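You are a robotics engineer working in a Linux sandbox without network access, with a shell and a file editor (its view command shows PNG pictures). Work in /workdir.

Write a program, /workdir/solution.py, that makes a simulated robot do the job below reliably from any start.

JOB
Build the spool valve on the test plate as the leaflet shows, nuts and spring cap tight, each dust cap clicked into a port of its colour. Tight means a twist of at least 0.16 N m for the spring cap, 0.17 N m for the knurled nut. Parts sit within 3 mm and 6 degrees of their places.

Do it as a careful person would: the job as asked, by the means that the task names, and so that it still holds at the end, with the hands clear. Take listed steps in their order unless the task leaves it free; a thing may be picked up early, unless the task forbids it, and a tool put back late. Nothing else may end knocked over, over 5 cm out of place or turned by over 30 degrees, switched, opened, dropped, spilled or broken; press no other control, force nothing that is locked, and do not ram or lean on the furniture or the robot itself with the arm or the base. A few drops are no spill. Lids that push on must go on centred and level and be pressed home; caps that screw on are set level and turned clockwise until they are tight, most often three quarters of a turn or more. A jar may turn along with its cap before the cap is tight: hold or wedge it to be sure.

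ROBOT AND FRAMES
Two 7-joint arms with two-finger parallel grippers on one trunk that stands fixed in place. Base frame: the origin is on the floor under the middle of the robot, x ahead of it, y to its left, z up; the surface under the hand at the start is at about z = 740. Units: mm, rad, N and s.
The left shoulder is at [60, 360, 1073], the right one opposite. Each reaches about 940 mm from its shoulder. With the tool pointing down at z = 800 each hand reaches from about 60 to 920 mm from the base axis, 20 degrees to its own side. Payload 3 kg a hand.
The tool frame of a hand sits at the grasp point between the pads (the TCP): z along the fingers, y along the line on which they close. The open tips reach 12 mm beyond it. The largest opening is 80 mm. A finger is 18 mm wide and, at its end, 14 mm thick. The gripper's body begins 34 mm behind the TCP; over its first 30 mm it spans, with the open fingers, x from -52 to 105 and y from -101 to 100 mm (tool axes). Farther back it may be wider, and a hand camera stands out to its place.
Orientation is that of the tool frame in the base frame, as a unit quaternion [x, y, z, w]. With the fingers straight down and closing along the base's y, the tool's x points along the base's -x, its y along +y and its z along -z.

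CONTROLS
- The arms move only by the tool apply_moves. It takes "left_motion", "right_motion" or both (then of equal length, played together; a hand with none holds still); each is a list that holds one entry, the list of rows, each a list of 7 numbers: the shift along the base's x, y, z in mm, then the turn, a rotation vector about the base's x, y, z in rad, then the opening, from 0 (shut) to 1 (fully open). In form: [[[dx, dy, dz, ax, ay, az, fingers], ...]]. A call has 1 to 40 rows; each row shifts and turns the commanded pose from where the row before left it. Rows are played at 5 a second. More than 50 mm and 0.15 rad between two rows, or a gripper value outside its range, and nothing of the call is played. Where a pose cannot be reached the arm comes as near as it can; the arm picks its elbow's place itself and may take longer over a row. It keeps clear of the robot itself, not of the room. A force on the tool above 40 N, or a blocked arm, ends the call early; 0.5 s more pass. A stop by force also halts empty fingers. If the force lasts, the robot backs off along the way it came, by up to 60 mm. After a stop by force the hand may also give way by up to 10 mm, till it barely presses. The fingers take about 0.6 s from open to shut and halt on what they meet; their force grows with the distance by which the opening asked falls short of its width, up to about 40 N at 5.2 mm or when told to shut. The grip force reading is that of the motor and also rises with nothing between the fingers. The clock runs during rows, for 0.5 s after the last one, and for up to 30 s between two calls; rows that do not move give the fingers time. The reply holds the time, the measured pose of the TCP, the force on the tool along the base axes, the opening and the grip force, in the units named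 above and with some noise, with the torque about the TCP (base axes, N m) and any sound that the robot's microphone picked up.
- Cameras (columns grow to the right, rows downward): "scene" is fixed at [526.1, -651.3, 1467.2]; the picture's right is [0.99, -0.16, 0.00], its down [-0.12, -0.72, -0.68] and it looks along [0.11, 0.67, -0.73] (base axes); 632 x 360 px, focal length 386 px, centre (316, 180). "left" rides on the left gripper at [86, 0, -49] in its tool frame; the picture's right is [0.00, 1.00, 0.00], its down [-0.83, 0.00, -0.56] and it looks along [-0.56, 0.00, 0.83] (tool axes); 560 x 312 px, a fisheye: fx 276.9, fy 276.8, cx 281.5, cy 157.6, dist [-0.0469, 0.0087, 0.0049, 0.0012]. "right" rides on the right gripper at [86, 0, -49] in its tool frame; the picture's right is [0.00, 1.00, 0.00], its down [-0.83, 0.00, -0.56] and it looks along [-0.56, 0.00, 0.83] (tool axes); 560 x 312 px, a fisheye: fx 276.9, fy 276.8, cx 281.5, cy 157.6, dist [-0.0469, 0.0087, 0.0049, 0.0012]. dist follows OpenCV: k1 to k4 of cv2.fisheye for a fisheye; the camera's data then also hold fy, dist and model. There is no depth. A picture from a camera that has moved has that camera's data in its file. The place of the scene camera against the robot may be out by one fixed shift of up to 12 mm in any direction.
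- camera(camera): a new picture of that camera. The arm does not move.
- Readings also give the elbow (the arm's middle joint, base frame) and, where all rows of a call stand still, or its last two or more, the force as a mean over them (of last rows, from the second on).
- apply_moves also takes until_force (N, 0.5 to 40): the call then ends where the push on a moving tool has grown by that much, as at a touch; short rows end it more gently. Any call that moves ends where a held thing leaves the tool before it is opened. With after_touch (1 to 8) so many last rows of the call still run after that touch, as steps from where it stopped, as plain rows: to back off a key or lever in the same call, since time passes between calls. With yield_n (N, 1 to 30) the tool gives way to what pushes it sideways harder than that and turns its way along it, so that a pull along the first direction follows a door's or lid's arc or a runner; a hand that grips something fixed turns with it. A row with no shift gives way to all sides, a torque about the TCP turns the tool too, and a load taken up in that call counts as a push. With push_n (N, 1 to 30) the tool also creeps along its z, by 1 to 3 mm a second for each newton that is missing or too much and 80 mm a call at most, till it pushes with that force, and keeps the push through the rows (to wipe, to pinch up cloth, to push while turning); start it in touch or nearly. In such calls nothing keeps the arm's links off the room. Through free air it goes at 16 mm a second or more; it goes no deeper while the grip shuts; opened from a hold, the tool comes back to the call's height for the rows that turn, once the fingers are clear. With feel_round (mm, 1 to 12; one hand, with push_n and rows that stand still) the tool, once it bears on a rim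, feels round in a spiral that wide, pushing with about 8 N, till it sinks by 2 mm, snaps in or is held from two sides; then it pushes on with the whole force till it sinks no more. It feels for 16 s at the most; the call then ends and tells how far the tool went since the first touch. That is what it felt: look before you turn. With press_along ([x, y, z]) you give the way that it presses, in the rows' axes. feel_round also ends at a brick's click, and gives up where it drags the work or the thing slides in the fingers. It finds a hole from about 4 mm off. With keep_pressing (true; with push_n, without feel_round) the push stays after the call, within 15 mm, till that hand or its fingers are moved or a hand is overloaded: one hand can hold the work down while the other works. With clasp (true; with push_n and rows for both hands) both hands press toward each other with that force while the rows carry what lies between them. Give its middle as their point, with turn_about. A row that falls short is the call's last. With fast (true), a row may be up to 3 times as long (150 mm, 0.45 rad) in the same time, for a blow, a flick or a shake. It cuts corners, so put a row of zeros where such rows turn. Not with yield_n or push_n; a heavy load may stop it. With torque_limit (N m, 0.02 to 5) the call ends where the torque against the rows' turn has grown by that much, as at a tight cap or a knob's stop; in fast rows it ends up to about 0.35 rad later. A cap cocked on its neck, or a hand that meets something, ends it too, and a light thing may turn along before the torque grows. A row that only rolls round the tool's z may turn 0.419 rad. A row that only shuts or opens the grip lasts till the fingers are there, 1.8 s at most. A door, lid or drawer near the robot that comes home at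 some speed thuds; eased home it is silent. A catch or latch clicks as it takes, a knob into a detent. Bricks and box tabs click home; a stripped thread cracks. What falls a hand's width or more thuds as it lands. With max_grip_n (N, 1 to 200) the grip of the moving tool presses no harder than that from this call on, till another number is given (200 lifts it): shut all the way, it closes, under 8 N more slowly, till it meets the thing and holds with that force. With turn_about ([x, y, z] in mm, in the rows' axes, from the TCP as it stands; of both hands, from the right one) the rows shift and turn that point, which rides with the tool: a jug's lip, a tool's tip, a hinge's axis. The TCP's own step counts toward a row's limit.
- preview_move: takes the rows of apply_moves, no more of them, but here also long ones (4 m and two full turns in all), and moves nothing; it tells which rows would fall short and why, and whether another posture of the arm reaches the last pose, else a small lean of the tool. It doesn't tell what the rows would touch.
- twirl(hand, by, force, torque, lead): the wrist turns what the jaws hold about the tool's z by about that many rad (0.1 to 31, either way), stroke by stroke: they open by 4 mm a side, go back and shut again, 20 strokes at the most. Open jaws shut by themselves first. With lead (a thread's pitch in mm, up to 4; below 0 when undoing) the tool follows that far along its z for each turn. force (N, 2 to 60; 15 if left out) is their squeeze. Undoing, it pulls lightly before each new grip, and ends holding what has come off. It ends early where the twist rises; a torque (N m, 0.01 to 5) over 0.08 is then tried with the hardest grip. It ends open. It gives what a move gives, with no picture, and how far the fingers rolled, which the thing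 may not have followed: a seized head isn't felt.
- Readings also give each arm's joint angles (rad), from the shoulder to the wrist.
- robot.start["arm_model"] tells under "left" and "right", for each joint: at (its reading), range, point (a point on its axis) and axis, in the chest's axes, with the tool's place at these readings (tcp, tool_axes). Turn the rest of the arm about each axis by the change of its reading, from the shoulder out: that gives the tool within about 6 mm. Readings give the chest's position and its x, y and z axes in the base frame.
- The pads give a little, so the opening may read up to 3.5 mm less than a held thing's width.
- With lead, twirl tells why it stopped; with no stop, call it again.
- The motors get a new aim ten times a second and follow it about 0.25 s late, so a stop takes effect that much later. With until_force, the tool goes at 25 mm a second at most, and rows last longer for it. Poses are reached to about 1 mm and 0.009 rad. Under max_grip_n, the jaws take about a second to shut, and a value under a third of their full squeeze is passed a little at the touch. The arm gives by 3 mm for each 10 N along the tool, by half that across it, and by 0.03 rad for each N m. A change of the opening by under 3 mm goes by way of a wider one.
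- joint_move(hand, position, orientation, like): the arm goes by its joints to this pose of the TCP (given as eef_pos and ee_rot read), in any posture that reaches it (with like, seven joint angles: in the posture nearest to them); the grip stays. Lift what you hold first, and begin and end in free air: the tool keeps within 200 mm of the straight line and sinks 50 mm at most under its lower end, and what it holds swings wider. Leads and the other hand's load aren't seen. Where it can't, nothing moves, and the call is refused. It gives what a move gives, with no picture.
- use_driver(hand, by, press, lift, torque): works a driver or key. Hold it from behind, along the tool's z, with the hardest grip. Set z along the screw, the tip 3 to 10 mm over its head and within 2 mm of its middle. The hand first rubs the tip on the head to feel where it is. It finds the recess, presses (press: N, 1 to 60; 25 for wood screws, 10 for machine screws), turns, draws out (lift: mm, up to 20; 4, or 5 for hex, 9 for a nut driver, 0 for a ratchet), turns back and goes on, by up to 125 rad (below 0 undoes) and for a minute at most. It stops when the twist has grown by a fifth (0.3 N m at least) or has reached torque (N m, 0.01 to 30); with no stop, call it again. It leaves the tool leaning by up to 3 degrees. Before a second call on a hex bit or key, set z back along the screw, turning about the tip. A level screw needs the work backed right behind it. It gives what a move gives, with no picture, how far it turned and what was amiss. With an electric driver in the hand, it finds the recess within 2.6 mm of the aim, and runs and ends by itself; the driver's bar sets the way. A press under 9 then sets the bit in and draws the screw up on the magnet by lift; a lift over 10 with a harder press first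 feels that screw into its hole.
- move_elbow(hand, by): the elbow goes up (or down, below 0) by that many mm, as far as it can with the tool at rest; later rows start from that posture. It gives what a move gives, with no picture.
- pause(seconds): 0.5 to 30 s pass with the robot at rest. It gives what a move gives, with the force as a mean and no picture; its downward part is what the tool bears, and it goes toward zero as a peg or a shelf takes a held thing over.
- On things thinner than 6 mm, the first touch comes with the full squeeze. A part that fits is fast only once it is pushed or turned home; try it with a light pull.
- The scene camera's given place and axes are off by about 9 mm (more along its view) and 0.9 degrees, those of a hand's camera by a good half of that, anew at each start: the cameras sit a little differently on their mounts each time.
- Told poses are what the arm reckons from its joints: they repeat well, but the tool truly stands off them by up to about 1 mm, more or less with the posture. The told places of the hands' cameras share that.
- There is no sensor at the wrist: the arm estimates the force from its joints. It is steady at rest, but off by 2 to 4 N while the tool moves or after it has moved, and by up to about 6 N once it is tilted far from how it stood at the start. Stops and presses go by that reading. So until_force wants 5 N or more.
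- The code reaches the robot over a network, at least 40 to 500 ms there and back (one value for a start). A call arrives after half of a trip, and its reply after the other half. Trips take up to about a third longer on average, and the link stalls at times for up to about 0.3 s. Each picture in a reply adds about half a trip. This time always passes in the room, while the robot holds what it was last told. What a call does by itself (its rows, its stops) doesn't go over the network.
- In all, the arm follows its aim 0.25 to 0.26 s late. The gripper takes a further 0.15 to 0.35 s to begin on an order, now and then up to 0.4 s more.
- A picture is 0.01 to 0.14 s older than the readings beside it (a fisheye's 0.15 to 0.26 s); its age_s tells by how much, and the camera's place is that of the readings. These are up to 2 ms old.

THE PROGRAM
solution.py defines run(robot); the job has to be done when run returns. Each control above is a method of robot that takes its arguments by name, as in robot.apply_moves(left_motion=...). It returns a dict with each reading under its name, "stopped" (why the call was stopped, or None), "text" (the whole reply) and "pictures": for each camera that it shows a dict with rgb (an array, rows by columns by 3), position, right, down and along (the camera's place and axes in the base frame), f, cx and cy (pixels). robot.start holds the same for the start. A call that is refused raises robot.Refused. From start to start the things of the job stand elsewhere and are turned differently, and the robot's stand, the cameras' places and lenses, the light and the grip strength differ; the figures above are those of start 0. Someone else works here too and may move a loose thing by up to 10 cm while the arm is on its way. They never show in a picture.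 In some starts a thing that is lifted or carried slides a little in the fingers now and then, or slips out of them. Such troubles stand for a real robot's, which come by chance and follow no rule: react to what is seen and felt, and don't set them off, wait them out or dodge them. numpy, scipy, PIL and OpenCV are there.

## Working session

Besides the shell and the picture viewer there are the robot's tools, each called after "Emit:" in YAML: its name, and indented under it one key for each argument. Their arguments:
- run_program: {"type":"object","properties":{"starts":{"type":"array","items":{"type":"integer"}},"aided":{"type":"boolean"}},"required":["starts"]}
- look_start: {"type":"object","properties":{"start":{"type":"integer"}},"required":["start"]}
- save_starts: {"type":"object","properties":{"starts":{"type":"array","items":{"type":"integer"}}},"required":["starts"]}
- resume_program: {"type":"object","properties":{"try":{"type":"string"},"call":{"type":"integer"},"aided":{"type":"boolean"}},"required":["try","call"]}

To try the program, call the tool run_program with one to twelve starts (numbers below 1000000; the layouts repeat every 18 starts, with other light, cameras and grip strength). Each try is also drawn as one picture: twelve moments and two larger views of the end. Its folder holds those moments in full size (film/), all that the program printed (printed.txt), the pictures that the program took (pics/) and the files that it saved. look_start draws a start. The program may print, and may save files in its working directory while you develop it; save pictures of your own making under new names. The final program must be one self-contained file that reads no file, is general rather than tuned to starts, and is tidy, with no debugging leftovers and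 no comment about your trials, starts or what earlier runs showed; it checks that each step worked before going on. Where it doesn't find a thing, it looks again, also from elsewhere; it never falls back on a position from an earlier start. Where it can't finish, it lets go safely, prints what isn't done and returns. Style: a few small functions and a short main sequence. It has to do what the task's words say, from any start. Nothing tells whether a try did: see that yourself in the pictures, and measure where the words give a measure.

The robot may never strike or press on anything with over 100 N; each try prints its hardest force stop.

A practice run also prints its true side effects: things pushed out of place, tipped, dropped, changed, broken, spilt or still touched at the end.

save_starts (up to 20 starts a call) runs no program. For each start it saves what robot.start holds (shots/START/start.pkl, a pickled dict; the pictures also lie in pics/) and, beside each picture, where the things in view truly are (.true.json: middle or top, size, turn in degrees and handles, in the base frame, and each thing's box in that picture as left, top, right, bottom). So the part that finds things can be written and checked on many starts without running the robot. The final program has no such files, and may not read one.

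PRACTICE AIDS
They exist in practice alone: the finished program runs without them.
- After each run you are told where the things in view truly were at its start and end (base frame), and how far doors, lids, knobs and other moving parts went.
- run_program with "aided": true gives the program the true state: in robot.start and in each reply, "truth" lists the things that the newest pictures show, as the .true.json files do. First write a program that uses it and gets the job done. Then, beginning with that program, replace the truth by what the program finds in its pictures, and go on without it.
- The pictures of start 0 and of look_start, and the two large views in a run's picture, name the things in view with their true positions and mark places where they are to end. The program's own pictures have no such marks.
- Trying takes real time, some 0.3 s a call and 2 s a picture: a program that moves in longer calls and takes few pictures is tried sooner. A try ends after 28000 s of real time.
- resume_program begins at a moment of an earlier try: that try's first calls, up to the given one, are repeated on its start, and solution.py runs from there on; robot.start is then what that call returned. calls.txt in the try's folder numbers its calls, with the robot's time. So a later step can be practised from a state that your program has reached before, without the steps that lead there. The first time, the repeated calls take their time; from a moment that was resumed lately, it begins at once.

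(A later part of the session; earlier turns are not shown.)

```bash
cd /workdir; cat src/c_arm.py src/d_cell.py
```

```text
# ---------------------------------------------------------------- arms

class Pose(namedtuple('Pose', 'pos yaw pitch')):
    """A pose of the TCP with the fingers closing level. At yaw 0 the camera is on the robot's side;
    a pitch above 0 lowers it."""

    @property
    def rot(self):
        return turned(self.yaw, 180 - self.pitch)

    def shifted(self, by):
        return self._replace(pos=self.pos + by)

    def at_height(self, z):
        return self.shifted(UP * (z - self.pos[2]))


def from_hand(hand, held):
    """Where a thing is that is given in the tool frame of a pose or an arm."""
    return Thing(held.kind, hand.pos + hand.rot.apply(held.pos), hand.rot * held.rot)


def in_hand(hand, thing):
    return Thing(thing.kind, hand.rot.inv().apply(thing.pos - hand.pos), hand.rot.inv() * thing.rot)


def squarely(held):
    """Whether the fingers have the thing across its width, so that they cannot turn it as they shut."""
    x, y, z = np.abs(held.axes[1])
    return z < 0.1 and (held.solids[0].round or min(x, y) < 0.1)


def opening_for(held):
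    """The opening in which the fingers go past the thing."""
    x, y, z = held.skin(3).T
    between = (np.abs(x) < 11) & (np.abs(z + 4) < 16)
    return min(80, 9 + round(held.width if squarely(held) else 2 * np.abs(y[between]).max(initial=0)))


def profile(corners, half_width):
    """Points on a surface that runs through these corners (x, z) and is that wide to either side."""
    line = np.vstack([np.linspace(a, b, int(np.hypot(*np.subtract(a, b)) // 8) + 2) for a, b in zip(corners, corners[1:])])
    return np.array([[x, y, z] for x, z in line for y in np.linspace(-half_width, half_width, half_width // 4 + 2)])


PALM = profile([(-31, -100), (-18, -34), (18, -34), (31, -100)], 101)
SIDE_BOX = profile([(-53, -85), (-53, -44), (-29, -44)], 16)
CAMERA = profile([(30, -95), (72, -76), (75, -57), (93, -47), (111, -70)], 13)
FLANGE = np.vstack([circle(32) * 45 - UP * z for z in (105, 125, 150)])
GRIPPER = np.vstack([PALM, SIDE_BOX, CAMERA, FLANGE])
HIGH = 960


@functools.cache
def hand_skin(opening):
    return np.vstack([GRIPPER] + [skin(s, 5) for s in fingers(opening)])


def wrap(angle, middle=0):
    return (angle - middle + 180) % 360 - 180 + middle


class Arm:
    """One arm, with its camera's calibration and the thing that it holds."""

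    def __init__(self, cell, name, side):
        self.cell, self.name, self.side = cell, name, side
        self.shoulder = np.array([60, 360 * side, 1073])
        self.home = Pose(np.array([400.0, 390 * side, 1060]), 0, 0)
        self.mount, self.tone, self.plate = np.zeros(6), None, None
        self.opening, self.held = 80, None

    def read(self, name):
        return np.array(self.cell.reading[f'{self.name}_{name}'], float)

    @property
    def pos(self):
        return self.read('eef_pos')

    @property
    def rot(self):
        return Rot.from_quat(self.read('ee_rot'))

    @property
    def pose(self):
        x, y, z = self.rot.as_matrix().T
        return Pose(self.pos, np.degrees(np.arctan2(-y[0], y[1])), np.degrees(np.arctan2(-x[2], -z[2])))

    def roll(self, pose):
        """How far the last joint stands from the middle of its range, which is 164 degrees either way."""
        x, y, _ = pose.pos - self.shoulder
        return wrap(pose.yaw - np.degrees(np.arctan2(y, x)) + 45 * self.side)

    def wrist(self, pose):
        along = pose.rot.apply(UP)
        flange = pose.pos - 207 * along
        back = np.cross(along, np.cross(self.shoulder - flange, along))
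        return flange + 88 * back / np.linalg.norm(back)

    def spare_reach(self, pose):
        return 712 - np.linalg.norm(self.wrist(pose) - self.shoulder)

    def within_reach(self, pose):
        inward = (self.shoulder - pose.pos) * [1, 1, 0]
        return pose.shifted(inward / np.linalg.norm(inward) * 1.1 * max(0, 25 - self.spare_reach(pose)))

    def effort(self, pose):
        """What speaks against working in this pose; infinite where the arm cannot."""
        spare = min(self.spare_reach(pose), self.spare_reach(pose.shifted(UP * 90)))
        roll, across = abs(self.roll(pose)), np.linalg.norm((pose.pos - self.home.pos * [1, -1, 1])[:2])
        if spare < 8 or roll > 156 or across < 270:
            return np.inf
        return (roll / 110) ** 4 + (roll / 150) ** 2 + max(0, 1 - spare / 50) + max(0, -self.side * pose.pos[1]) / 200

    def gaps(self, pose, opening, things, held=None):
        """How near the hand, the wrist and what the hand holds come to the table and to each of the things."""
        points = pose.pos + pose.rot.apply(np.vstack([hand_skin(opening)] + ([held.skin()] if held else [])))
        forearm = self.wrist(pose) + np.outer([0, 0.1, 0.2, 0.3], self.shoulder + 150 * UP - self.wrist(pose))
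        gaps = [points[:, 2].min() - TABLE + 1]
        for thing in things:
            close = points[np.linalg.norm(points - thing.middle, axis=1) < thing.extent + 40]
            gaps.append(min(thing.distance(close).min(initial=40), thing.distance(forearm).min() - 70))
        return np.array(gaps)

    def between(self, start, goal, count):
        """Poses on the straight way, with the yaw turning the way that the last joint can."""
        turn = wrap(goal.yaw - start.yaw, self.roll(goal) - self.roll(start))
        return [Pose(start.pos + (goal.pos - start.pos) * t, start.yaw + turn * t, start.pitch + (goal.pitch - start.pitch) * t)
                for t in np.arange(1, count + 1) / count]

    def rows(self, goals, step=48, at_least=1, angle=8):
        """Rows that lead from the measured pose through the goals."""
        rows, pose, rot = [], self.pose, self.rot
        for goal in goals:
            end = self.between(pose, goal, 1)[0]
            turn = np.hypot(end.yaw - pose.yaw, end.pitch - pose.pitch)
            count = int(np.ceil(max(np.linalg.norm(goal.pos - pose.pos) / step, turn / angle, at_least)))
            for after in self.between(pose, goal, count):
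                rows.append([*(after.pos - pose.pos), *(after.rot * rot.inv()).as_rotvec(), self.opening / 80])
                pose, rot = after, after.rot
        return rows

    def play(self, rows, **options):
        """Play the rows; gives why they were stopped, or None."""
        for first in range(0, len(rows), 40):
            motion = {f'{self.name}_motion': [np.array(rows[first:first + 40], float).tolist()]}
            if self.cell.call('apply_moves', **motion, **options)['stopped']:
                break
        return self.cell.reading['stopped']

    def move(self, *goals, step=48):
        stopped = self.play(self.rows(goals, step))
        if stopped or np.linalg.norm(self.pos - goals[-1].pos) > 12:
            raise Trouble(f'the {self.name} arm did not get to {goals[-1].pos.round()}: {stopped}')

    def settle(self, goal):
        for _ in range(4):
            if np.linalg.norm((self.pos - goal.pos) * [1, 1, 0.5]) > 0.35 or abs(wrap(self.pose.yaw - goal.yaw)) > 0.3:
                self.move(goal, step=15)

    def free_height(self, pose, low, margin):
        """The lowest height of the pose, from that one up, at which everything is that far away."""
        for z in np.arange(low, 1150, 13):
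            if self.gaps(pose.at_height(z), round(self.opening), self.cell.things, self.held).min() > margin:
                return z
        raise Trouble(f'there is no free way for the {self.name} arm')

    def route(self, *corners):
        """Poses through the corners, over what is in the way. A part stays low, so that it cannot fall far."""
        way = [corners[0]]
        for corner in corners[1:]:
            length = np.linalg.norm((corner.pos - way[-1].pos)[:2]) + 2 * abs(self.roll(corner) - self.roll(way[-1]))
            way += self.between(way[-1], corner, int(length // (20 if self.held else 45)) + 1)
        heights = [self.free_height(pose, TABLE + 9 - from_hand(pose.at_height(0), self.held).skin()[:, 2].min(), 9.5)
                   if self.held else self.free_height(pose, max(880, pose.pos[2]), 22) for pose in way]
        return [pose.at_height(max(heights[max(0, k - 1):k + 2])) for k, pose in enumerate(way)]

    def carry(self, goal):
        """Take the held part to the goal, round things rather than over them."""
        bends = [goal.shifted(by) for by in np.vstack([circle(7) * 100, circle(7) * -200])]
        routes = [self.route(self.pose, bend, goal) for bend in [goal] + [b for b in bends if self.effort(b) < np.inf]]
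        lowest = min(pose.pos[2] for route in routes for pose in route)
        self.move(*min(routes, key=lambda route: sum(pose.pos[2] - lowest + 10 for pose in route)), goal, step=22)

    def travel(self, goal):
        """Take the empty hand to the goal. It goes by the joints, high up, since that keeps the elbow on top."""
        if self.pos[2] < HIGH - 5:
            self.move(*self.route(self.pose, self.pose._replace(pos=np.maximum(self.pos, [520, -np.inf, HIGH]))))
        over = goal.at_height(max(HIGH, goal.pos[2]))
        x, y, _ = over.pos - 207 * over.rot.apply(UP) - self.shoulder
        out = np.hypot(x, y) - 540
        posture = [-np.arctan2(y, x), out / 330, 0, 2.2 - out / 390, 0, 1, np.radians(self.roll(over) - 45 * self.side)]
        with contextlib.suppress(Trouble):
            self.cell.call('joint_move', hand=self.name, position=over.pos.tolist(),
                           orientation=over.rot.as_quat().tolist(), like=np.array(posture).tolist())
        self.move(*self.route(self.pose, goal.at_height(max(self.pos[2], goal.pos[2]))), goal)

    def descend(self, depth, force, step=2.0):
        """Go straight down, at most that far; gives whether something was in the way."""
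        count = max(1, int(np.ceil(depth / step)))
        return bool(self.play([[0, 0, -depth / count, 0, 0, 0, self.opening / 80]] * count, until_force=force))

    def rise(self, height):
        self.move(self.pose.shifted(UP * 9), step=5)
        if height > 9:
            self.move(self.pose.shifted(UP * (height - 9)), step=15 if self.held else 30)

    def holding(self):
        """Whether the fingers stand as far apart as the held thing is wide."""
        width = self.read('grip_width')
        return abs(width - self.held.width + 0.7) < 3 if squarely(self.held) else width > 8

    def grip(self, opening, force=200):
        self.opening = opening
        self.play([[0] * 6 + [opening / 80]], max_grip_n=force)

    def look(self):
        self.cell.call('pause', seconds=0.5)
        picture = self.cell.robot.camera(camera=self.name)
        self.cell.record(self, picture)  #dev
        return View(picture['pictures'][self.name], self, self.read('grip_width'))

    def aim(self, target, yaw, pitch, distance):
        """The pose in which the camera sees the target in the middle of its picture."""
        pose = Pose(target, yaw, pitch)
        return pose.shifted(-pose.rot.apply(np.array([86, 0, -49]) + np.array([-0.563, 0, 0.827]) * distance))


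# ---------------------------------------------------------------- what stands where

PARTS = ['body', 'sleeve', 'red', 'green', 'yellow', 'yellow', 'cap', 'spool', 'nut', 'nut', 'seat', 'spring']

# Areas to search, as two corners: in the base frame for the plate, and from the plate for the rest.
WITHIN_REACH = np.array([[400, -400], [900, 400]])
BENCH, BEHIND = np.array([[-370, -580], [260, 580]]), np.array([[60, -400], [400, 400]])


class Cell:
    """The robot and what is known of the things before it."""

    def __init__(self, robot):
        self.robot, self.reading = robot, robot.start
        self.arms = [Arm(self, 'left', 1), Arm(self, 'right', -1)]
        self.fixed, self.loose = [], []
        self.clicks, self.failures = 0, 0

    @property
    def things(self):
        return self.fixed + self.loose

    @property
    def plate(self):
        return self.fixed[0]

    @property
    def missing(self):
        known = Counter(thing.kind for thing in self.things + [arm.held for arm in self.arms] if thing)
        return list((Counter(['leaflet', 'holder'] + PARTS) - known).elements())

    def call(self, control, **arguments):
        try:
            self.reading = getattr(self.robot, control)(**arguments)
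        except self.robot.Refused as refusal:
            raise Trouble(f'{control} was refused: {refusal}') from refusal
        self.clicks += bool(re.search('heard:.*(snap|click)', self.reading['text']))
        self.logcall(control, arguments)  #dev
        return self.reading

    def move_both(self, *goals):
        count = max(len(arm.rows([goal])) for arm, goal in zip(self.arms, goals))
        self.call('apply_moves', **{f'{arm.name}_motion': [np.array(arm.rows([goal], at_least=count)).tolist()]
                                    for arm, goal in zip(self.arms, goals)})

    def use(self, arm):
        """Send every other arm home, out of this one's way."""
        for other in without(self.arms, arm):
            if np.linalg.norm(other.pos - other.home.pos) > 30:
                other.travel(other.home)


def overview(cell, shift=0):
    """Pictures of the whole table from high above it."""
    views = []
    for arm in cell.arms:
        arm.move(arm.pose.shifted(UP * max(0, 1010 - arm.pos[2])))
    stations = [((450, 340, 0, -10), (450, -110, 0, -10)), ((690, 340, -15, -8), (690, -110, 0, -8)),
                ((690, 110, 0, -8), (690, -370, 15, -8)), ((450, 110, 0, -10), (450, -370, 0, -10)),
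                ((735, 330, -75, -5), (735, -360, 75, -5))]
    for pair in stations:
        cell.move_both(*[Pose(np.array([x - shift, y - shift * 0.3, 990]), yaw + shift * 0.3, pitch) for x, y, yaw, pitch in pair])
        views += [arm.look() for arm in cell.arms]
    cell.use(None)
    return views


def table_tone(views):
    grid = np.dstack(np.meshgrid(np.arange(380, 800, 10), np.arange(-450, 420, 10))).reshape(1, -1, 2)
    grid = np.insert(np.float32(grid), 2, TABLE, axis=2)
    return np.median(np.vstack([sample(v.tones, v.project(grid))[v.within(v.project(grid))] for v in views]), axis=0)


def calibrate(arm, plate, views):
    """Work out how the camera sits on the hand, and where this arm has the plate, from the ports' rings."""
    cell, rings = arm.cell, np.array([[PORT_X, y, 0] for _, y in PORTS])
    cell.use(arm)
    for yaw, pitch, distance in ((0, -24, 200), (0, 12, 240), (50, 0, 220), (-45, 0, 220), (-95, -5, 220)):
        arm.travel(arm.within_reach(arm.aim(plate.world([-55, 0, 0]), plate.yaw + yaw * arm.side, pitch, distance)))
        views.append(arm.look())
    own = [v for v in views if v.arm is arm]

    def posed(x):
        arm.mount = x[:6] * np.repeat([1, 0.01], 3)
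        arm.plate = Thing('plate', x[6:9], turned(x[9]))
        for view in own:
            view.mount(arm.mount)
        return arm.plate

    def errors(x):
        centres = posed(x).world(rings)
        misses = [(view.project(centres[k]) - pixel) * np.linalg.norm(centres[k] - view.eye) / 250 for view, k, pixel in seen]
        return np.concatenate(misses + [x[:6] * np.repeat([0.1, 0.5], 3)])

    x = np.r_[np.zeros(6), plate.pos, plate.yaw]
    for _ in range(2):
        seen = [(v, k, ring_pixel(v, centre)) for k, centre in enumerate(posed(x).world(rings)) for v in own]
        seen = [sighting for sighting in seen if sighting[2] is not None]
        if len(seen) < 10:
            raise Trouble(f'the {arm.name} camera does not see the ports')
        solved = least_squares(errors, x, loss='soft_l1', f_scale=0.4)
        x = solved.x
        trace('calibrated', arm.name, len(seen), x, solved.fun[:-6].std())  #dev
    posed(x)


def views_of(cell, point):
    """Pictures of a place from close by and from several sides."""
    arm, views = min(cell.arms, key=lambda arm: np.linalg.norm(arm.shoulder - point)), []
    outward = np.degrees(np.arctan2(*(point - arm.shoulder)[1::-1]))
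    cell.use(arm)
    for turn in (60, -40, -140):
        poses = [arm.within_reach(arm.aim(point, outward + turn * arm.side, 0, far)) for far in (160, 200, 250, 300)]
        poses = [pose for pose in poses if arm.gaps(pose, 80, cell.things).min() > 25]
        if poses:
            arm.travel(poses[0])
            views.append(arm.look())
    return views


def free_masks(views, known, fallen):
    """The views' masks for a search. Once a part may have fallen, the plate's top and the flange are searched too."""
    known = [thing for thing in known if thing.kind != 'walls']
    fittings = {'plate': KINDS['plate'].solids[1:] + [cylinder(13.5, -1, 0, PORT_X, y) for _, y in PORTS],
                'body': KINDS['body'].solids[::2]}
    return [view.free([Thing(t.kind, t.pos, t.rot, fallen and fittings.get(t.kind)) for t in known]) for view in views]


def examine(cell, part):
    """Tell from close by how a loose part rests, if it is there at all."""
    views = views_of(cell, part.middle)
    cell.loose.remove(part)
    found = find(part.kind, views, cell.things, free_masks(views, cell.things, True), around(part.middle, 45), close=True)
    if found:
        cell.loose.append(found[0][1])
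        cell.compare('examined', found[0][1], 'score', found[0][0], 'next', [(round(s, 2), round(t.axes[2, 2], 1), round(t.yaw)) for s, t in found[1:] if (t.rot * found[0][1].rot.inv()).magnitude() > 0.3][:2])  #dev
    else: trace('examined nothing', part.kind, part.middle)  #dev


def locate_missing(cell, views, earlier=None):
    """Find what is missing in these pictures. Parts get a close look unless they plainly stand as expected."""
    doubtful = []
    for kind in cell.missing:
        area = cell.plate.pos[:2] + (BEHIND if kind == 'leaflet' else BENCH)
        found = find(kind, views, cell.things, free_masks(views, cell.things, earlier is not None), area)
        if found:
            score, thing = found[0]
            (cell.loose if kind in PARTS else cell.fixed).append(thing)
            plain = all(rival.upright for near, rival in found if near > score - 0.06)
            moved = earlier is not None and all(np.linalg.norm(old.pos - thing.pos) > 6 for old in earlier)
            doubtful += [thing] * (kind in PARTS and (moved or not plain))
            cell.compare('found', thing, score, plain, moved)  #dev
    for part in doubtful:
        examine(cell, part)


def survey(cell):
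    """Find the plate, calibrate both cameras on it, and find everything else."""
    views = []
    for shift in (0, 60):
        views += overview(cell, shift)
        for arm in cell.arms:
            arm.tone = table_tone([v for v in views if v.arm is arm])
        found = find('plate', views, [], free_masks(views, [], False), WITHIN_REACH)
        if found:
            break
    else:
        raise Trouble('the plate is not to be seen')
    cell.fixed = [found[0][1]]
    for arm in cell.arms:
        calibrate(arm, cell.plate, views)
    place, rot = np.mean([arm.plate.pos for arm in cell.arms], axis=0), cell.arms[0].plate.rot
    cell.fixed = [Thing('plate', place, rot), Thing('walls', place, rot)]
    locate_missing(cell, views)


def take_stock(cell):
    """While something is missing, look over the table again, and then from elsewhere, and find all parts anew."""
    earlier, views = list(cell.loose), []
    for shift in (0, 60):
        if cell.missing:
            cell.use(None)
            views += overview(cell, shift)
            cell.loose.clear()
            locate_missing(cell, views, earlier)
```

```bash
cd /workdir; cat src/e_plan.py src/f_handle.py
```

```text
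# ---------------------------------------------------------------- planning

# Where each part ends on the plate; the heights of its foot as it meets what takes it, and as it comes to rest.
Step = namedtuple('Step', 'kind place meets lands')
STEPS = [Step('body', (0, 0, 0), 20, 0), Step('nut', (0, -STUD_Y, 10), 20, 17), Step('nut', (0, STUD_Y, 10), 20, 17),
         Step('sleeve', (0, 0, 0), 78, 2), Step('spool', (0, 0, 0), 88, 0), Step('seat', (0, 0, 93.5), 100, 93.5),
         Step('spring', (0, 0, 105), 112, 105), Step('cap', (0, 0, 68.5), 131, 74)]
STEPS += [Step(colour, (PORT_X, y, -9), 0, -8) for colour, y in PORTS]
COLOURED, THREADED = ('red', 'yellow', 'green'), ('nut', 'cap')
STROKE = 23

Move = namedtuple('Move', 'cost arm part grasp goal release', defaults=(None, None))


def placed(step, plate):
    return Thing(step.kind, plate.world(step.place), plate.rot)


def upright_grasps(part):
    """Ways to hold an upright part by its top, each as a cost and the poses that give that hold."""
    yaws = [np.arange(0, 360, 7.5)] if part.solids[0].round else part.yaw + np.array([[0], [90], [180], [270]])
    asides = (0, 3, -3) if part.width < 21 else (0,)
    for group, pitch, aside in itertools.product(yaws, (0, 15, 25, 33, -15, -28, -45), asides):
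        height = KINDS[part.kind].grip - 12 + 12 * np.cos(np.radians(pitch)) + 9 * abs(np.sin(np.radians(pitch)))
        yield (abs(pitch) / 30 + abs(aside) / 4 + 2 * bool(pitch and part.kind not in COLOURED),
               [Pose(part.pos + turned(yaw).apply([aside, 0, height]), yaw, pitch) for yaw in group])


def fallen_grasps(part, askew):
    """Ways to hold a part that is not upright: across its width, or else askew."""
    main, (x, y, z) = part.solids[0], part.axes[:, 2]
    across = np.degrees(np.arctan2(y, x)) if main.round else part.yaw
    yaws = across + np.arange(0, 360, 15 if askew else 180 if main.round else 90)[:, None]
    yaws = [np.arange(0, 360, 15)] if z < -0.995 and main.round else yaws
    line = part.world(main.mid + np.outer(np.arange(0.5 - main.half[2], main.half[2]), UP))
    anchors = [part.world(main.mid)] + [part.world(UP * z) for z in (14, part.height - 28, part.height - 14) if part.height > 60]
    pitches = (0, 25, -25) if askew else (0, 25, -25, 37, -53)
    for group, pitch, anchor, side, depth in itertools.product(yaws, pitches, anchors, (0, 6.5, -6.5), (0, 4, 8, 11)):
        poses = [Pose(anchor - turned(yaw, 180 - pitch).apply([side, 0, depth]), yaw, pitch) for yaw in group]
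        on_pads = (np.abs(poses[0].rot.inv().apply(line - poses[0].pos) - [0, 0, 2]) < [8.5, 99, 9.5]).all(1).sum()
        if on_pads >= 4 and (askew or squarely(in_hand(poses[0], part))):
            yield abs(pitch) / 30 + 8 / on_pads + np.linalg.norm(poses[0].pos - anchors[0]) / 15, poses


def release_pose(held, goal, yaw):
    """The pose at this yaw in which the held thing is where the goal is."""
    (x, _, z), (goal_x, _, goal_z) = held.axes[:, 2], turned(-yaw).apply(goal.axes[:, 2])
    pose = Pose(goal.pos, yaw, wrap(180 + np.degrees(np.arctan2(x, z) - np.arctan2(goal_x, goal_z))))
    return pose.shifted(-pose.rot.apply(held.pos))


def best_pose(arm, poses, opening, things, inside=()):
    """The pose that is easiest for the arm and has most room, as (cost, pose). The things inside may be close."""
    best = np.inf, None
    for effort, pose in sorted(((arm.effort(pose), pose) for pose in poses), key=lambda pair: pair[0]):
        if effort >= best[0]:
            break
        gaps = arm.gaps(pose, opening, [*inside, *things])
        if gaps.min() > 1.2:
            cost = effort + np.sum(np.maximum(0, 8 / gaps[1 + len(inside):] - 0.3))
            best = (cost, pose) if cost < best[0] else best
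    return best


def holds(cell, part, things, askew=False):
    """The moves, so far without a goal, by which an arm can take the part; after failures, other ones get a turn."""
    moves = []
    for extra, poses in upright_grasps(part) if part.upright else fallen_grasps(part, askew):
        opening = opening_for(in_hand(poses[0], part))
        for arm in cell.arms:
            cost, grasp = best_pose(arm, poses, opening, without(things, part), [part])
            if grasp:
                moves.append(Move(cost + extra + RNG.uniform(0, cell.failures), arm, part, grasp))
    return sorted(moves, key=lambda move: move.cost)


def complete(moves, goal, things, yaws=np.arange(0, 360, 15)):
    """The best of these moves to bring the part to the goal, or None."""
    best = None
    for move in moves:
        if best and move.cost >= best.cost:
            break
        held = in_hand(move.grasp, move.part)
        x, y, z = np.cross(UP, goal.axes[:, 2]) if goal.solids[0].round else goal.axes @ held.axes[1]
        turns = np.degrees(np.arctan2(-x, y)) + np.array([0, 180]) if turns_matter(goal) else yaws
        if not squarely(held) or abs(z) > 0.1 or not any(-56 < release_pose(held, goal, t).pitch < 46 for t in turns[:2]):
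            continue
        slack = UP * (4 if goal.upright else 7)
        poses = [release_pose(held, goal, yaw).shifted(slack) for yaw in turns]
        cost, pose = best_pose(move.arm, [p for p in poses if -56 < p.pitch < 46], opening_for(held), without(things, move.part))
        if pose and not (best and best.cost <= move.cost + cost):
            best = move._replace(cost=move.cost + cost, goal=goal, release=pose.shifted(-slack))
    return best


def plan_step(cell, step, parts, things):
    """The best move that brings one of these parts straight to the step's place, or None."""
    moves = sorted((move for part in parts if part.kind == step.kind and part.upright for move in holds(cell, part, things)
                    if move.grasp.pitch == 0 or step.kind not in THREADED), key=lambda move: move.cost)
    if step.kind == 'nut':
        return complete(moves, placed(step, cell.plate), things, nut_pose(step, cell.plate).yaw + np.array([0, 10, 20]))
    return complete(moves, placed(step, cell.plate), things)


def nut_pose(step, plate):
    """The middle of the hand's strokes on a nut: the hand stands out from the body."""
    return Pose(plate.world(step.place) + UP * KINDS['nut'].grip, plate.yaw + np.sign(step.place[1]) * 90, 0)


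def in_the_way(cell, step, part):
    """Whether a loose part lies on the plate, or where the hand swings during this step."""
    middle = nut_pose(step, cell.plate)
    swing = [middle._replace(yaw=middle.yaw + turn) for turn in range(-STROKE, STROKE + 1, 7) if step.kind == 'nut']
    return (ground(part.skin(), [cell.plate]).max() > TABLE + 20
            or any(cell.arms[0].gaps(pose, 36, [part])[1] < 7 for pose in swing))


def free_spots(plate, things, room):
    """Places on the table with room all round, those before the plate first."""
    spots = plate.world([[x, y, -25] for x in range(-330, 30, 30) for y in range(-420, 421, 30) if np.hypot(x, y) > 195])
    spots = spots[(spots[:, 0] > 390) & (np.abs(spots[:, 1]) < 400)]
    gaps = np.min([thing.distance(spots + UP * 10) for thing in things], axis=0)
    costs = np.linalg.norm(spots - plate.world([-200, 0, 0]), axis=1) + 5 * np.maximum(0, room + 60 - gaps)
    return [spots[k] for k in np.argsort(costs) if gaps[k] > room]


def plan_aside(cell, moves, step):
    """A move to a free place: upright and ready for the step if that can be, else handy to be stood up, else as it is."""
    part = moves[0].part
    things = without(cell.things, part)
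    later = things + [placed(s, cell.plate) for s in STEPS[:STEPS.index(step)]]
    spots = free_spots(cell.plate, things, 35 + part.extent * (1 if part.kind == 'body' else 0.3))
    standing = [complete(moves, Thing(part.kind, spot, cell.plate.rot), things) for spot in spots[:25]]
    for _, move in sorted((move.cost + rank / 8, move) for rank, move in enumerate(standing) if move):
        if plan_step(cell, step, [move.goal], later):
            return move
    for spot, yaw in itertools.product([] if part.upright else spots[:12], (135, -135, 180)):
        rot = turned(yaw, 90)
        goal = Thing(part.kind, spot + UP * part.width / 2 - rot.apply(UP * part.height / 2), rot)
        move = complete(moves, goal, things)
        if move and complete(holds(cell, goal, things), Thing(part.kind, spot, turned(yaw)), things):
            return move
    for move, spot in itertools.product([] if part.upright else moves, spots[:12]):
        shift = spot - [*part.middle[:2], part.skin()[:, 2].min()]
        if best_pose(move.arm, [move.grasp.shifted(shift + UP * 4)], 80, things)[1]:
            return move._replace(goal=Thing(part.kind, part.pos + shift, part.rot), release=move.grasp.shifted(shift))
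    return None


def plan_room(cell, part, step):
    """A move that puts the part, or a neighbour that is in the way, where it is easier to take; or None."""
    things = cell.things
    neighbours = sorted(without(cell.loose, part), key=lambda other: other.distance(part.middle))
    for other in [part] + neighbours[:4]:
        things = without(things, other)
        if holds(cell, part, things) or holds(cell, part, things, askew=True):
            moves = holds(cell, other, cell.things) or holds(cell, other, cell.things, askew=True)
            return plan_aside(cell, moves, step if other is part else last_step(other.kind)) if moves else None
    return None


def plan_shove(cell, part):
    """A move that pushes a lying part along its length, with shut fingers, till it can be taken; or None."""
    others = without(cell.things, part)
    for length, way in itertools.product((40, 80, 120, 160), part.axes[:, 2] * [[1, 1, 0], [-1, -1, 0]]):
        path = [Thing(part.kind, part.pos + way * far, part.rot) for far in range(0, length + 1, 20)]
        free = all(thing.distance(each.skin()).min() > -2.5 for thing in others for each in path)
        if np.linalg.norm(way) < 0.8 or not free or not holds(cell, path[-1], others):
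            continue
        behind, heading = part.middle - way * (part.height / 2 + 19) + 7 * UP, np.degrees(np.arctan2(way[1], way[0]))
        for pitch, arm, turn in itertools.product((0, 25, -25, -45), cell.arms, (90, -90)):
            poses = [Pose(behind + way * far, heading + turn, pitch) for far in np.linspace(0, length + 5, 12)]
            if all(best_pose(arm, [pose], 0, others)[1] for pose in poses):
                return Move(0, arm, part, poses[0], path[-1], poses[-1])
    return None


def last_step(kind):
    return [step for step in STEPS if step.kind == kind][-1]


def awkward_part(cell, steps):
    """The first part that will be in the way, or cannot go straight to its place in its turn; and its step."""
    parts, built = list(cell.loose), []
    for step in steps:
        move = plan_step(cell, step, parts, cell.fixed + built + parts)
        for part in parts:
            if not (move and part is move.part) and in_the_way(cell, step, part):
                return part, step if part.kind == step.kind else last_step(part.kind)
        if move:
            parts.remove(move.part)
        elif any(part.kind == step.kind for part in parts):
            return next(part for part in parts if part.kind == step.kind), step
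        built.append(placed(step, cell.plate))
    return None


# ---------------------------------------------------------------- taking and setting down

def follow(grasp, before, after):
    """The grasp, moved along with the part."""
    turn = wrap(after.yaw - before.yaw)
    return Pose(after.middle + turned(turn).apply(grasp.pos - before.middle), grasp.yaw + turn, grasp.pitch)


def pick(cell, move):
    """Look at the part from close by, take it and lift it."""
    arm, part, others = move.arm, move.part, without(cell.things, move.part)
    cell.use(arm)
    arm.grip(opening_for(in_hand(move.grasp, part)))
    arm.travel(move.grasp.shifted(UP * 80))
    views = [arm.look()]
    expected = Thing(part.kind, part.pos + UP * (arm.plate.pos[2] - 25 - TABLE), part.rot)
    seen = sighting(expected, views, others, [2, 2, 0])
    if not seen:
        cell.loose.remove(part)
        raise Trouble(f'the {part.kind} is not where it was')
    cell.compare('above', seen)  #dev
    over = follow(move.grasp, part, seen).shifted(UP * 40)
    arm.move(over)
    arm.settle(over)
    if arm.descend(40, 7, step=4):
        cell.loose.remove(part)
        arm.rise(80)
        raise Trouble(f'the fingers met something at the {part.kind}')
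    views.append(arm.look())
    seen, _ = fit(seen, views, motions([0.7, 0.7, 0.5], [0, 0, 2 * turns_matter(seen)]), others)
    cell.compare('close', seen)  #dev
    arm.settle(follow(move.grasp, part, seen))
    arm.grip(0)
    cell.loose.remove(part)
    arm.held = in_hand(arm, seen)
    trace('shut', arm.held.pos, arm.read('grip_width'), arm.read('finger_force'))  #dev
    if not arm.holding():
        raise Trouble(f'the fingers did not shut on the {part.kind}')
    arm.rise(9)


def check_hold(arm, view):
    """See that the part is still in the fingers, and how far it has slid down or aside in them."""
    part, axes = from_hand(arm, arm.held), arm.rot.as_matrix()
    if not arm.holding():
        raise Trouble(f'the {part.kind} has slipped')
    shifts = np.array([axes[:, 1] * y - UP * drop for y in np.linspace(-1.5, 1.5, 7) for drop in np.linspace(0, 12, 25)])
    slide = shifts[np.argmax(edge_score(part, [view], [], 1)(shifts) + 0.015 * shifts[:, 2])] * UP
    part = Thing(part.kind, part.pos + slide * (slide[2] < -1.2), part.rot)
    part, edges = fit(part, [view], motions([0, 0.5, 0], [0, 0, 0.3 * (part.kind == 'body')], axes))
    arm.held = in_hand(arm, part)
    arm.cell.compare('hold', part, 'slide', slide[2], 'held', arm.held.pos, 'edges', edges, 'colour', showing(part, [view], []))  #dev


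def hover(arm, goal, yaw, height):
    """Bring the held part exactly over the goal."""
    for _ in range(4):
        now = from_hand(arm, arm.held)
        miss = goal.pos + UP * height - now.pos
        turn = 0 if goal.solids[0].round else wrap(2 * (goal.yaw - now.yaw)) / 2
        if np.linalg.norm(miss * [1, 1, 0.3]) < 0.4 and abs(turn) < 0.2:
            break
        pose = release_pose(arm.held, goal, arm.pose.yaw + turn if turn else yaw)
        arm.move(pose.shifted(UP * height), step=20)


def let_go(arm):
    arm.grip(opening_for(arm.held))
    arm.cell.call('pause', seconds=0.5)
    arm.held = None


def put_aside(cell, move):
    """Carry the held part to a free place on the table and set it down."""
    arm, goal = move.arm, move.goal
    arm.carry(move.release.shifted(UP * 9))
    arm.settle(move.release.shifted(UP * 9))
    if not arm.holding():
        raise Trouble(f'the {goal.kind} has slipped')
    arm.descend(min(12, arm.gaps(arm.pose, 0, [])[0] - 2), 6, step=1.2)
    let_go(arm)
    cell.loose.append(goal)
    arm.rise(60)
    if not move.part.upright:
        examine(cell, goal)


def shove(cell, move):
    """Push the part along, and see where it has got to."""
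    arm = move.arm
    cell.use(arm)
    arm.grip(0)
    arm.travel(move.grasp.shifted(UP * 40))
    arm.settle(move.grasp.shifted(UP * 40))
    if not arm.descend(40, 7, step=4):
        arm.play(arm.rows([move.release], step=5), until_force=12)
    cell.loose[cell.loose.index(move.part)] = move.goal
    arm.rise(60)
    examine(cell, move.goal)


def aim_at(cell, arm, step, view):
    """Where the step's place is as this picture shows it."""
    on_plate = step.kind == 'body' or any(step.place[:2])
    mark = arm.plate if on_plate else placed(STEPS[0], arm.plate)
    others = [t for t in cell.things if t.kind != mark.kind] + [from_hand(arm, arm.held)]
    seen, edges = fit(mark, [view], motions([0.8, 0.8, 0], [0, 0, 0.3 * on_plate]), others)
    trace('mark', mark.kind, seen.pos - mark.pos, seen.yaw - mark.yaw, edges)  #dev
    return placed(step, seen)


def lower_into(arm, step, goal):
    """Lower the held part till it rests in its place; where it bears too early, feel for the way in."""
    def too_high():
        return from_hand(arm, arm.held).pos[2] - goal.pos[2] - (step.lands - step.place[2])

    play, enclosed = min(3, (step.meets - step.lands) / 2), False
    for force in (8, 8, 15, 15):
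        arm.descend(too_high() + 4, force)
        trace('foot', too_high())  #dev
        if not arm.holding():
            raise Trouble(f'the {step.kind} has slipped')
        if too_high() < play + 4 * enclosed:
            return
        enclosed = bool(arm.play([[0] * 7] * 3, push_n=8, feel_round=3, press_along=[0, 0, -1]))
    raise Trouble(f'the {step.kind} does not go in')


def insert(cell, move, step):
    """Carry the held part to its place on the plate and put it in; gives that place."""
    arm, clear = move.arm, step.meets - step.place[2] + 6
    arm.carry(move.release.shifted(UP * (clear + 8)))
    view = arm.look()
    check_hold(arm, view)
    goal = aim_at(cell, arm, step, view)
    hover(arm, goal, move.release.yaw, clear)
    lower_into(arm, step, goal)
    return goal


# ---------------------------------------------------------------- making fast

def screw_nut(arm, step, goal):
    """Run the nut down its stud in short strokes, as the body leaves no room for more, till it is tight."""
    middle = nut_pose(step, arm.plate)._replace(pos=goal.pos + UP * KINDS['nut'].grip)
    first, last = np.clip([STROKE, -STROKE], -172 - arm.roll(middle), 172 - arm.roll(middle))
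    half, opening = np.radians(first - last) / 2, opening_for(arm.held)
    loose = opening / 80
    stroke = [[0] * 7] + [[0] * 5 + [-half, 0]] * 2 + [[0] * 6 + [loose]] + [[0] * 5 + [half, loose]] * 2
    twist = min(0.33, 0.0095 * float(arm.read('finger_force')))
    arm.play([[0] * 5 + [np.radians(wrap(middle.yaw + last - arm.pose.yaw)) / 6, 0]] * 6)
    let_go(arm)
    if QUICK: return  #dev
    for turns in (7, 1, 1, 1):
        arm.grip(opening, force=20)
        for _ in range(int(np.ceil(turns * np.pi / half / 6))):
            arm.settle(middle._replace(yaw=middle.yaw + first))
            arm.play(stroke * 6)
        arm.play([[0] * 5 + [-0.03, loose]] * 3)
        arm.grip(0)
        stopped = arm.play([[0] * 5 + [-0.03, 0]] * int(half / 0.015 - 3), torque_limit=twist)
        arm.grip(opening)
        if stopped and 'torque' in stopped:
            return
    raise Trouble('the nut does not get tight')


def screw_cap(arm):
    for _ in range(4):
        text = arm.cell.call('twirl', hand=arm.name, by=12, force=15, lead=1.5, torque=0.3)['text']
        arm.opening, arm.held = float(arm.read('grip_width')), None
        if 'torque asked' in text:
            return
    raise Trouble('the spring cap does not get tight')


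def press_home(arm, clicks):
    """Push the dust cap down till there has been one more click than that."""
    for force in (20, 30):
        arm.descend(6, force, step=1)
        if arm.cell.clicks > clicks:
            return let_go(arm)
    raise Trouble(f'the {arm.held.kind} dust cap does not click in')


def in_place(cell, step, views):
    """Whether the pictures show the step's part at its place."""
    goal = placed(step, views[0].arm.plate)
    seen = sighting(goal, views, without(cell.things, cell.fixed[-1]), [0, 0, 2])
    if QUICK and step.kind == 'nut': return True  #dev
    return seen and -5 < seen.pos[2] - goal.pos[2] < 3.5


def confirm(cell, arm, step):
    """Count the part as built in, if it is seen at its place from where the hand is or else from all round."""
    part = placed(step, cell.plate)
    cell.fixed.append(part)
    if not in_place(cell, step, [arm.look()]) and not in_place(cell, step, views_of(cell, part.middle)):
        cell.fixed.remove(part)
        raise Trouble(f'the {step.kind} does not sit in its place')
    cell.compare('placed', part)  #dev
```

```bash
cd /workdir; cat src/g_job.py; cat dev/x3.py; cat dev/build.py; ls dev; ls
```

```text
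# ---------------------------------------------------------------- the job

def look_in_place(cell, step):
    """A part that was lost right over its place may have fallen into it; if so, it is to be taken from there."""
    part = Thing(step.kind, cell.plate.world([*step.place[:2], step.lands]), cell.plate.rot)
    seen = sighting(part, views_of(cell, part.middle), cell.things, [0, 0, 2])
    if seen:
        cell.loose.append(seen)


def empty_hands(cell, step):
    """Set down on the table what a hand still holds."""
    for arm in cell.arms:
        if arm.held and not arm.holding():
            lost = from_hand(arm, arm.held)
            let_go(arm)
            if lost.kind == step.kind and np.linalg.norm((lost.pos - placed(step, cell.plate).pos)[:2]) < 10:
                look_in_place(cell, step)
        elif arm.held:
            move = plan_aside(cell, [Move(0, arm, from_hand(arm, arm.held), arm.pose)], step)
            if not move:
                raise Trouble(f'there is no room for the {arm.held.kind}')
            put_aside(cell, move)


def make_room(cell, steps):
    """Move the parts that could not go straight to their places when their turn comes."""
    for _ in range(10):
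        take_stock(cell)
        awkward = awkward_part(cell, steps)
        if not awkward:
            return
        if move := plan_room(cell, *awkward):
            trace('ASIDE', describe(move))  #dev
            pick(cell, move)
            put_aside(cell, move)
        elif move := plan_shove(cell, awkward[0]):
            trace('ASIDE', describe(move), 'SHOVE')  #dev
            shove(cell, move)
        else:
            cell.loose.remove(awkward[0])
            raise Trouble(f'there is no way to take the {awkward[0].kind}')


def assemble(cell, step):
    """Put one part in, make it fast and see that it sits in its place."""
    move = step.kind not in cell.missing and plan_step(cell, step, cell.loose, cell.things)
    if not move:
        raise Trouble(f'the {step.kind} is not to be had')
    trace('STEP', describe(move))  #dev
    arm, clicks = move.arm, cell.clicks
    pick(cell, move)
    goal = insert(cell, move, step)
    if step.kind == 'nut':
        screw_nut(arm, step, goal)
    elif step.kind == 'cap':
        screw_cap(arm)
    elif step.kind in COLOURED:
        press_home(arm, clicks)
    else:
        let_go(arm)
    arm.rise(70)
    confirm(cell, arm, step)


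def persist(cell, steps):
    """Do the first of these steps; after a mishap, take stock and try again."""
    for failures in range(8):
        cell.failures = failures
        try:
            empty_hands(cell, steps[0])
            if failures or steps == STEPS:
                make_room(cell, steps)
            return assemble(cell, steps[0])
        except Trouble as trouble:
            print(f'Mishap: {trouble}.')
            trace('TROUBLE', trouble)  #dev
            for arm in cell.arms: arm.look()  #dev
    raise Trouble(f'the {steps[0].kind} could not be put in')


def run(robot):
    cell, steps = Cell(robot), list(STEPS)
    try:
        survey(cell)
        while steps:
            persist(cell, steps)
            steps.pop(0)
        print('The valve is built.')
    except Trouble as trouble:
        print(f'Stopped, as {trouble}. Not done: {", ".join(step.kind for step in steps)}.')
        with contextlib.suppress(Trouble):
            empty_hands(cell, steps[0])
    with contextlib.suppress(Trouble):
        cell.use(None)
import os
DROP = dict(left=None, done=set(), rng=np.random.default_rng(os.getpid()))
_play, _assemble = Arm.play, assemble
def play(self, rows, **options):
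    if self.held and DROP['left'] is not None and self.opening == 0 and 'max_grip_n' not in options:
        if 'until_force' in options: DROP['left'] = int(DROP['rng'].integers(0, 2))
        if len(rows) > DROP['left']:
            rows = [list(r) for r in rows[:DROP['left'] + 2]]
            for r in rows[-2:]: r[6] = opening_for(self.held) / 80
            DROP['left'] = None
            _play(self, rows); self.cell.call('pause', seconds=1.0); self.grip(0); trace('DROPPED', self.held.kind, from_hand(self, self.held).pos)
            return 'dropped'
        DROP['left'] -= len(rows)
    return _play(self, rows, **options)
def assemble(cell, step):
    DROP['left'] = None
    if step not in DROP['done'] and DROP['rng'].random() < 0.55: DROP['left'] = int(DROP['rng'].integers(8, 40))
    DROP['done'].add(step)
    try: return _assemble(cell, step)
    finally: DROP['left'] = None
Arm.play = play
import sys,glob
src=''.join(open(f).read() for f in sorted(glob.glob('/workdir/src/*.py')))
if 'final' in sys.argv: src=''.join(l for l in src.splitlines(True) if not l.rstrip().endswith('#dev'))
else: src+='\n'+''.join(open(f).read() for f in sys.argv[1:] if f!='quick')+open('/workdir/dev/devhead.py').read()+('QUICK=True\n' if 'quick' in sys.argv else '')
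open('/workdir/solution.py','w').write(src); compile(src,'solution.py','exec'); print(src.count('\n'),'lines')
base.py
build.py
c1.py
c2.py
cal18.pkl
cam.py
data.py
devhead.py
e1.py
e2.py
e3.py
e4.py
e5.py
e6.py
e7.py
e8.py
e9.py
ed.py
fit0.pkl
fit1.py
g1.py
g2.py
g3.py
g4.py
g5.py
ins.py
lay.py
lay1.png
lay2.png
lib1.py
lib2.py
mont.py
o1.py
o2.py
o3.py
o4.py
o5.py
o6.py
o7.py
o8.py
off.py
offcal.pkl
or1.py
p1.py
p2.py
p3.py
p4.py
p5.py
p6.py
p7.py
pairs.pkl
pl1.py
rc.py
s1.py
sh.png
sh.py
show.py
sl0.py
sl1.py
src_017
src_021
t1.py
t2.py
tmp.py
tr.py
x1.py
x2.py
x3.py
z.py
dev
pics
runs
shots
solution.py
src
start0
```

```bash
cd /workdir; ls runs | tail -12; cat dev/devhead.py; cat dev/rc.py; cat dev/sh.py; for s in 10 5 6; do python3 dev/rc.py "022_start$s" | cut -c1-220 | head -70; done
```

```text
021_start2
021_start5
021_start6
021_start9
022_start10
022_start12
022_start13
022_start14
022_start2
022_start5
022_start6
022_start9
import pickle, time
np.set_printoptions(precision=2, suppress=True, linewidth=200)
LOG = open('log.txt', 'w', buffering=1)
NAMES={'valve body':'body','bronze sleeve':'sleeve','passed spool':'spool','spring seat':'seat','coil spring':'spring','spring cap':'cap','knurled nut':'nut','red dust cap':'red','yellow dust cap':'yellow','green dust cap':'green','plug holder':'holder','leaflet':'leaflet'}
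JOINTS = open('joints.txt', 'w', buffering=1)
T0 = time.time(); QUICK = False
STATE = dict(t=0, n=0, truth=[], shots=[])
def fmt(a): return f'{float(a):.2f}' if isinstance(a, (float, np.floating)) else str(a)
def trace(*a): print(f"{STATE['t']:.0f}s/{time.time()-T0:.0f}/{time.process_time():.0f} #{STATE['n']}", *map(fmt, a), file=LOG)
def _logcall(cell, control, arguments):
    r = cell.reading; STATE['t'] = r['t']; STATE['n'] += 1
    print(STATE['n'], control, *[f"{a.name[0]} {a.pos.round()} y{a.pose.yaw:.0f} p{a.pose.pitch:.0f} el {a.read('elbow').round()} q {a.read('joint angles')}" for a in cell.arms], file=JOINTS)
    extra = [l for l in r['text'].split('\n') if l and not l.startswith(('t:', 'left_', 'right_', 'chest', 'stops so far', 'left joints', 'right joints'))]
    opts = {k: v for k, v in arguments.items() if 'motion' not in k and k not in ('seconds', 'max_grip_n')}
    if extra or (opts and opts != {'until_force': 7}):
        h = arguments.get('hand') or ('left' if 'left_motion' in arguments else 'right')
        trace('  >', control if control != 'apply_moves' else '', opts, h[0], np.array(r[h + '_eef_pos']), 'F', r[h + '_ft_force'], 'T', r[h + '_torque'][2], 'w', r[h + '_grip_width'], [e.split('; the commanded')[0].replace('the force on the tool changed by as much as was asked','FORCE')[:260] for e in extra])
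def _record(cell, arm, r):
    STATE['n'] += 1; p = dict(r['pictures'][arm.name]); truth = r.get('truth') or []
    p.update(hand=arm.name, tcp=arm.pos, quat=arm.read('ee_rot'), width=float(arm.read('grip_width')), mount=arm.mount.copy(), tone=arm.tone, truth=truth, t=STATE['t'],
             things=[(t.kind, t.pos, t.rot.as_quat()) for t in cell.things], held=arm.held and (arm.held.kind, arm.held.pos, arm.held.rot.as_quat()), plate=arm.plate and (arm.plate.pos, arm.plate.yaw))
    p['rgb'] = cv2.imencode('.png', p['rgb'])[1]; STATE['shots'].append(p)
    for t in truth: STATE['truth'] = [q for q in STATE['truth'] if q['name'] != t['name'] or (NAMES[t['name']] in ('nut', 'yellow') and np.linalg.norm(np.subtract(q['centre'], t['centre'])) > 3)] + [t]
def _compare(cell, tag, thing, *more):
    T = [t for t in STATE['truth'] if NAMES[t['name']] == thing.kind]; note = ''
    if T and thing.kind != 'leaflet':
        t = min(T[::-1], key=lambda t: np.linalg.norm(t['centre'] - thing.middle)); note = f"err {thing.middle - t['centre']} tilt {t['tilt']} yaw {t['yaw']}"
    trace(f"[{len(STATE['shots']) - 1}]", tag, thing.kind, thing.pos, f'yaw {thing.yaw:.1f} tilt {np.degrees(np.arccos(np.clip(thing.axes[2, 2], -1, 1))):.1f}', note, *more)
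Cell.logcall, Cell.record, Cell.compare = _logcall, _record, _compare
def describe(m): return f"{m.part.kind} {m.part.pos} up {m.part.upright} {m.arm.name} y{wrap(m.grasp.yaw):.0f} p{m.grasp.pitch:.0f} > y{wrap(m.release.yaw):.0f} p{m.release.pitch:.0f} at {m.goal.pos} cost {m.cost:.1f}"
_run = run
def run(robot):
    try: _run(robot)
    except Exception:
        import traceback; traceback.print_exc(file=LOG); print('CRASH')
    finally: import resource; trace('end', resource.getrusage(0).ru_maxrss // 1024, 'MB'); pickle.dump(STATE['shots'], open('shots.pkl', 'wb'))
def detail(*a): pass
import sys,re,glob
# recovery story of runs
for d in sorted(glob.glob(f'/workdir/runs/{sys.argv[1]}'),key=lambda d:int(d.split('start')[-1])):
    L=open(d+'/log.txt').read().split('\n'); out=''; P=None; drop=False
    for l in L:
        if l.count(' ')<2: continue
        t=l.split('s/')[0]; l=l.split(' ',2)[2].strip(); w=l.split()
        if l.startswith('calibrated'): P=[float(x) for x in re.search(r'\[(.*)\]',l)[1].split()][6:9]
        loc=lambda: ','.join(f'{float(x)-p:.0f}' for x,p in zip(re.search(r'[a-z] \[(.*?)\]',l)[1].split(),P))
        if l.startswith('DROPPED'): out+=f'\n  {t} drop {w[1]}@{loc()}:'; drop=True
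        elif 'TROUBLE' in l:
            if not drop: out+=f'\n  {t} '+re.sub(r'did not get to \[.*?\]: stopped in row|; the commanded.*|TROUBLE the|\(\w+ hand\):','',l)[:70]+':'
            drop=False
        elif ' examined ' in ' '+l and 'nothing' in l: out+=f' [{w[2]} NOTHING]'
        elif ' examined ' in l:
            m=re.search(r'tilt ([\d.]+)(?: err \[(.*?)\] tilt (\d+))?',l); e=max(abs(float(x)) for x in m[2].split()) if m[2] else 0
            out+=f' [{w[0][1:-1]} {w[2]}@{loc()} t{float(m[1]):.0f}'+(f'/{m[3]}' if m[3] and abs(float(m[1])-int(m[3]))>4 else '')+(f' e{e:.0f}' if e>3 else '')+']'
        elif l.startswith('ASIDE'): m=re.search(r'(left|right).*?p(-?\d+) > y-?\d+ p(-?\d+)',l); out+=f" {'SHOVE' if 'SHOVE' in l else 'aside'} {w[1]} {m[2]}>{m[3]}"
        elif 'leant' in l or 'passed its limit' in l: out+=' HARD'
        elif 'Error' in l: out+=l
    print('==',d.split('/')[-1],sum('] placed ' in l for l in L),'placed',L[-2][:40],out)
import sys,glob,pickle
exec(open('/workdir/dev/off.py').read())
for f in ('c_arm',): exec(open(f'/workdir/src/{f}.py').read())
def shots(run):
    S=pickle.load(open(glob.glob(f'/workdir/runs/{run}')[0]+'/shots.pkl','rb'))
    return S
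def view(p):
    if p['rgb'].ndim<3: p['rgb']=cv2.imdecode(p['rgb'],1)
    arm=types.SimpleNamespace(mount=p['mount'],tone=p['tone'],name=p['hand'],pos=p['tcp'],rot=Rot.from_quat(p['quat']))
    v=View(p,arm,p['width']); v.things=[Thing(k,q,Rot.from_quat(r)) for k,q,r in p['things']]
    v.held=p['held'] and from_hand(arm,Thing(p['held'][0],p['held'][1],Rot.from_quat(p['held'][2])))
    v.truth=[truth_thing(t) for t in p['truth']]
    return v
if __name__=='__main__':
    ims=[];L=[];run=None
    for a in sys.argv[1:]:
        if '_' in a: run=a; S=shots(a)
        elif a[0]!='-':
            v=view(S[int(a)]); ims.append(draw(v,(([v.held] if v.held else [])+v.things*('-t' in sys.argv)) if '-d' in sys.argv else [])); L.append(run+' '+a)
    mont(ims,'/workdir/dev/sh.png',3,L)
== 022_start10 1 placed 782s/1122/149 #476 end 256 MB 
  177 drop body@-1,-0,36:
  299 drop nut@-1,-58,23: HARD
  336  left arm  3  the force on the tool passed its limit at 40 N (the read:
  341  left arm  4  the held thing left the tool: [52 nut@-0,-58,19 t0]
  474  left arm  3  the held thing left the tool:
  545  left arm  4  the held thing left the tool:
  610  left arm  4  the held thing left the tool:
  677  left arm  3  the held thing left the tool:
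  742  left arm  4  the held thing left the tool:
== 022_start5 3 placed 1520s/2081/384 #954 end 313 MB  [22 nut@159,-121,-26 t0] [25 seat@69,150,-28 t1] aside sleeve 0>0 aside nut 15>15 aside cap 25>25
  394 drop nut@-130,-168,10: [52 nut@-133,-173,-26 t0]
  561 drop nut@-127,94,-3: [73 nut@-129,75,-26 t0]
  718  nut does not go in:
  724  right arm  4  the held thing left the tool:
  833 drop sleeve@-0,-1,79:
  858 re is no way to take the sleeve:
  960  sleeve is not to be had:
  1070  sleeve is not to be had:
  1177  sleeve is not to be had:
  1279  sleeve is not to be had:
  1388  sleeve is not to be had:
  1494  sleeve is not to be had:
== 022_start6 9 placed 1575s/2145/266 #799 end 256 MB  [22 nut@135,-177,-25 t0] aside nut 15>15
  251  body is not where it was: [40 body@100,252,-25 t0]
  458 drop nut@-81,-57,35: [61 nut@-138,-59,-25 t0]
  664 drop nut@-51,59,23: [82 nut@-70,60,0 t0]
  964 drop seat@-1,1,101:
  1211 drop cap@-2,-0,145: HARD
  1266  right arm  2  the force on the tool passed its limit at 40 N (the rea:
  1273  right arm  4  the held thing left the tool: HARD
  1501 TROUBLE apply_moves was refused: row 1 steps farther than a row can; n:
  1512 TROUBLE apply_moves was refused: row 1 steps farther than a row can; n:
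  1523 TROUBLE apply_moves was refused: row 1 steps farther than a row can; n:
  1532 TROUBLE apply_moves was refused: row 1 steps farther than a row can; n:
  1542 TROUBLE apply_moves was refused: row 1 steps farther than a row can; n:
  1552 TROUBLE apply_moves was refused: row 1 steps farther than a row can; n:
  1562 TROUBLE apply_moves was refused: row 1 steps farther than a row can; n:
  1572 TROUBLE apply_moves was refused: row 1 steps farther than a row can; n:
```

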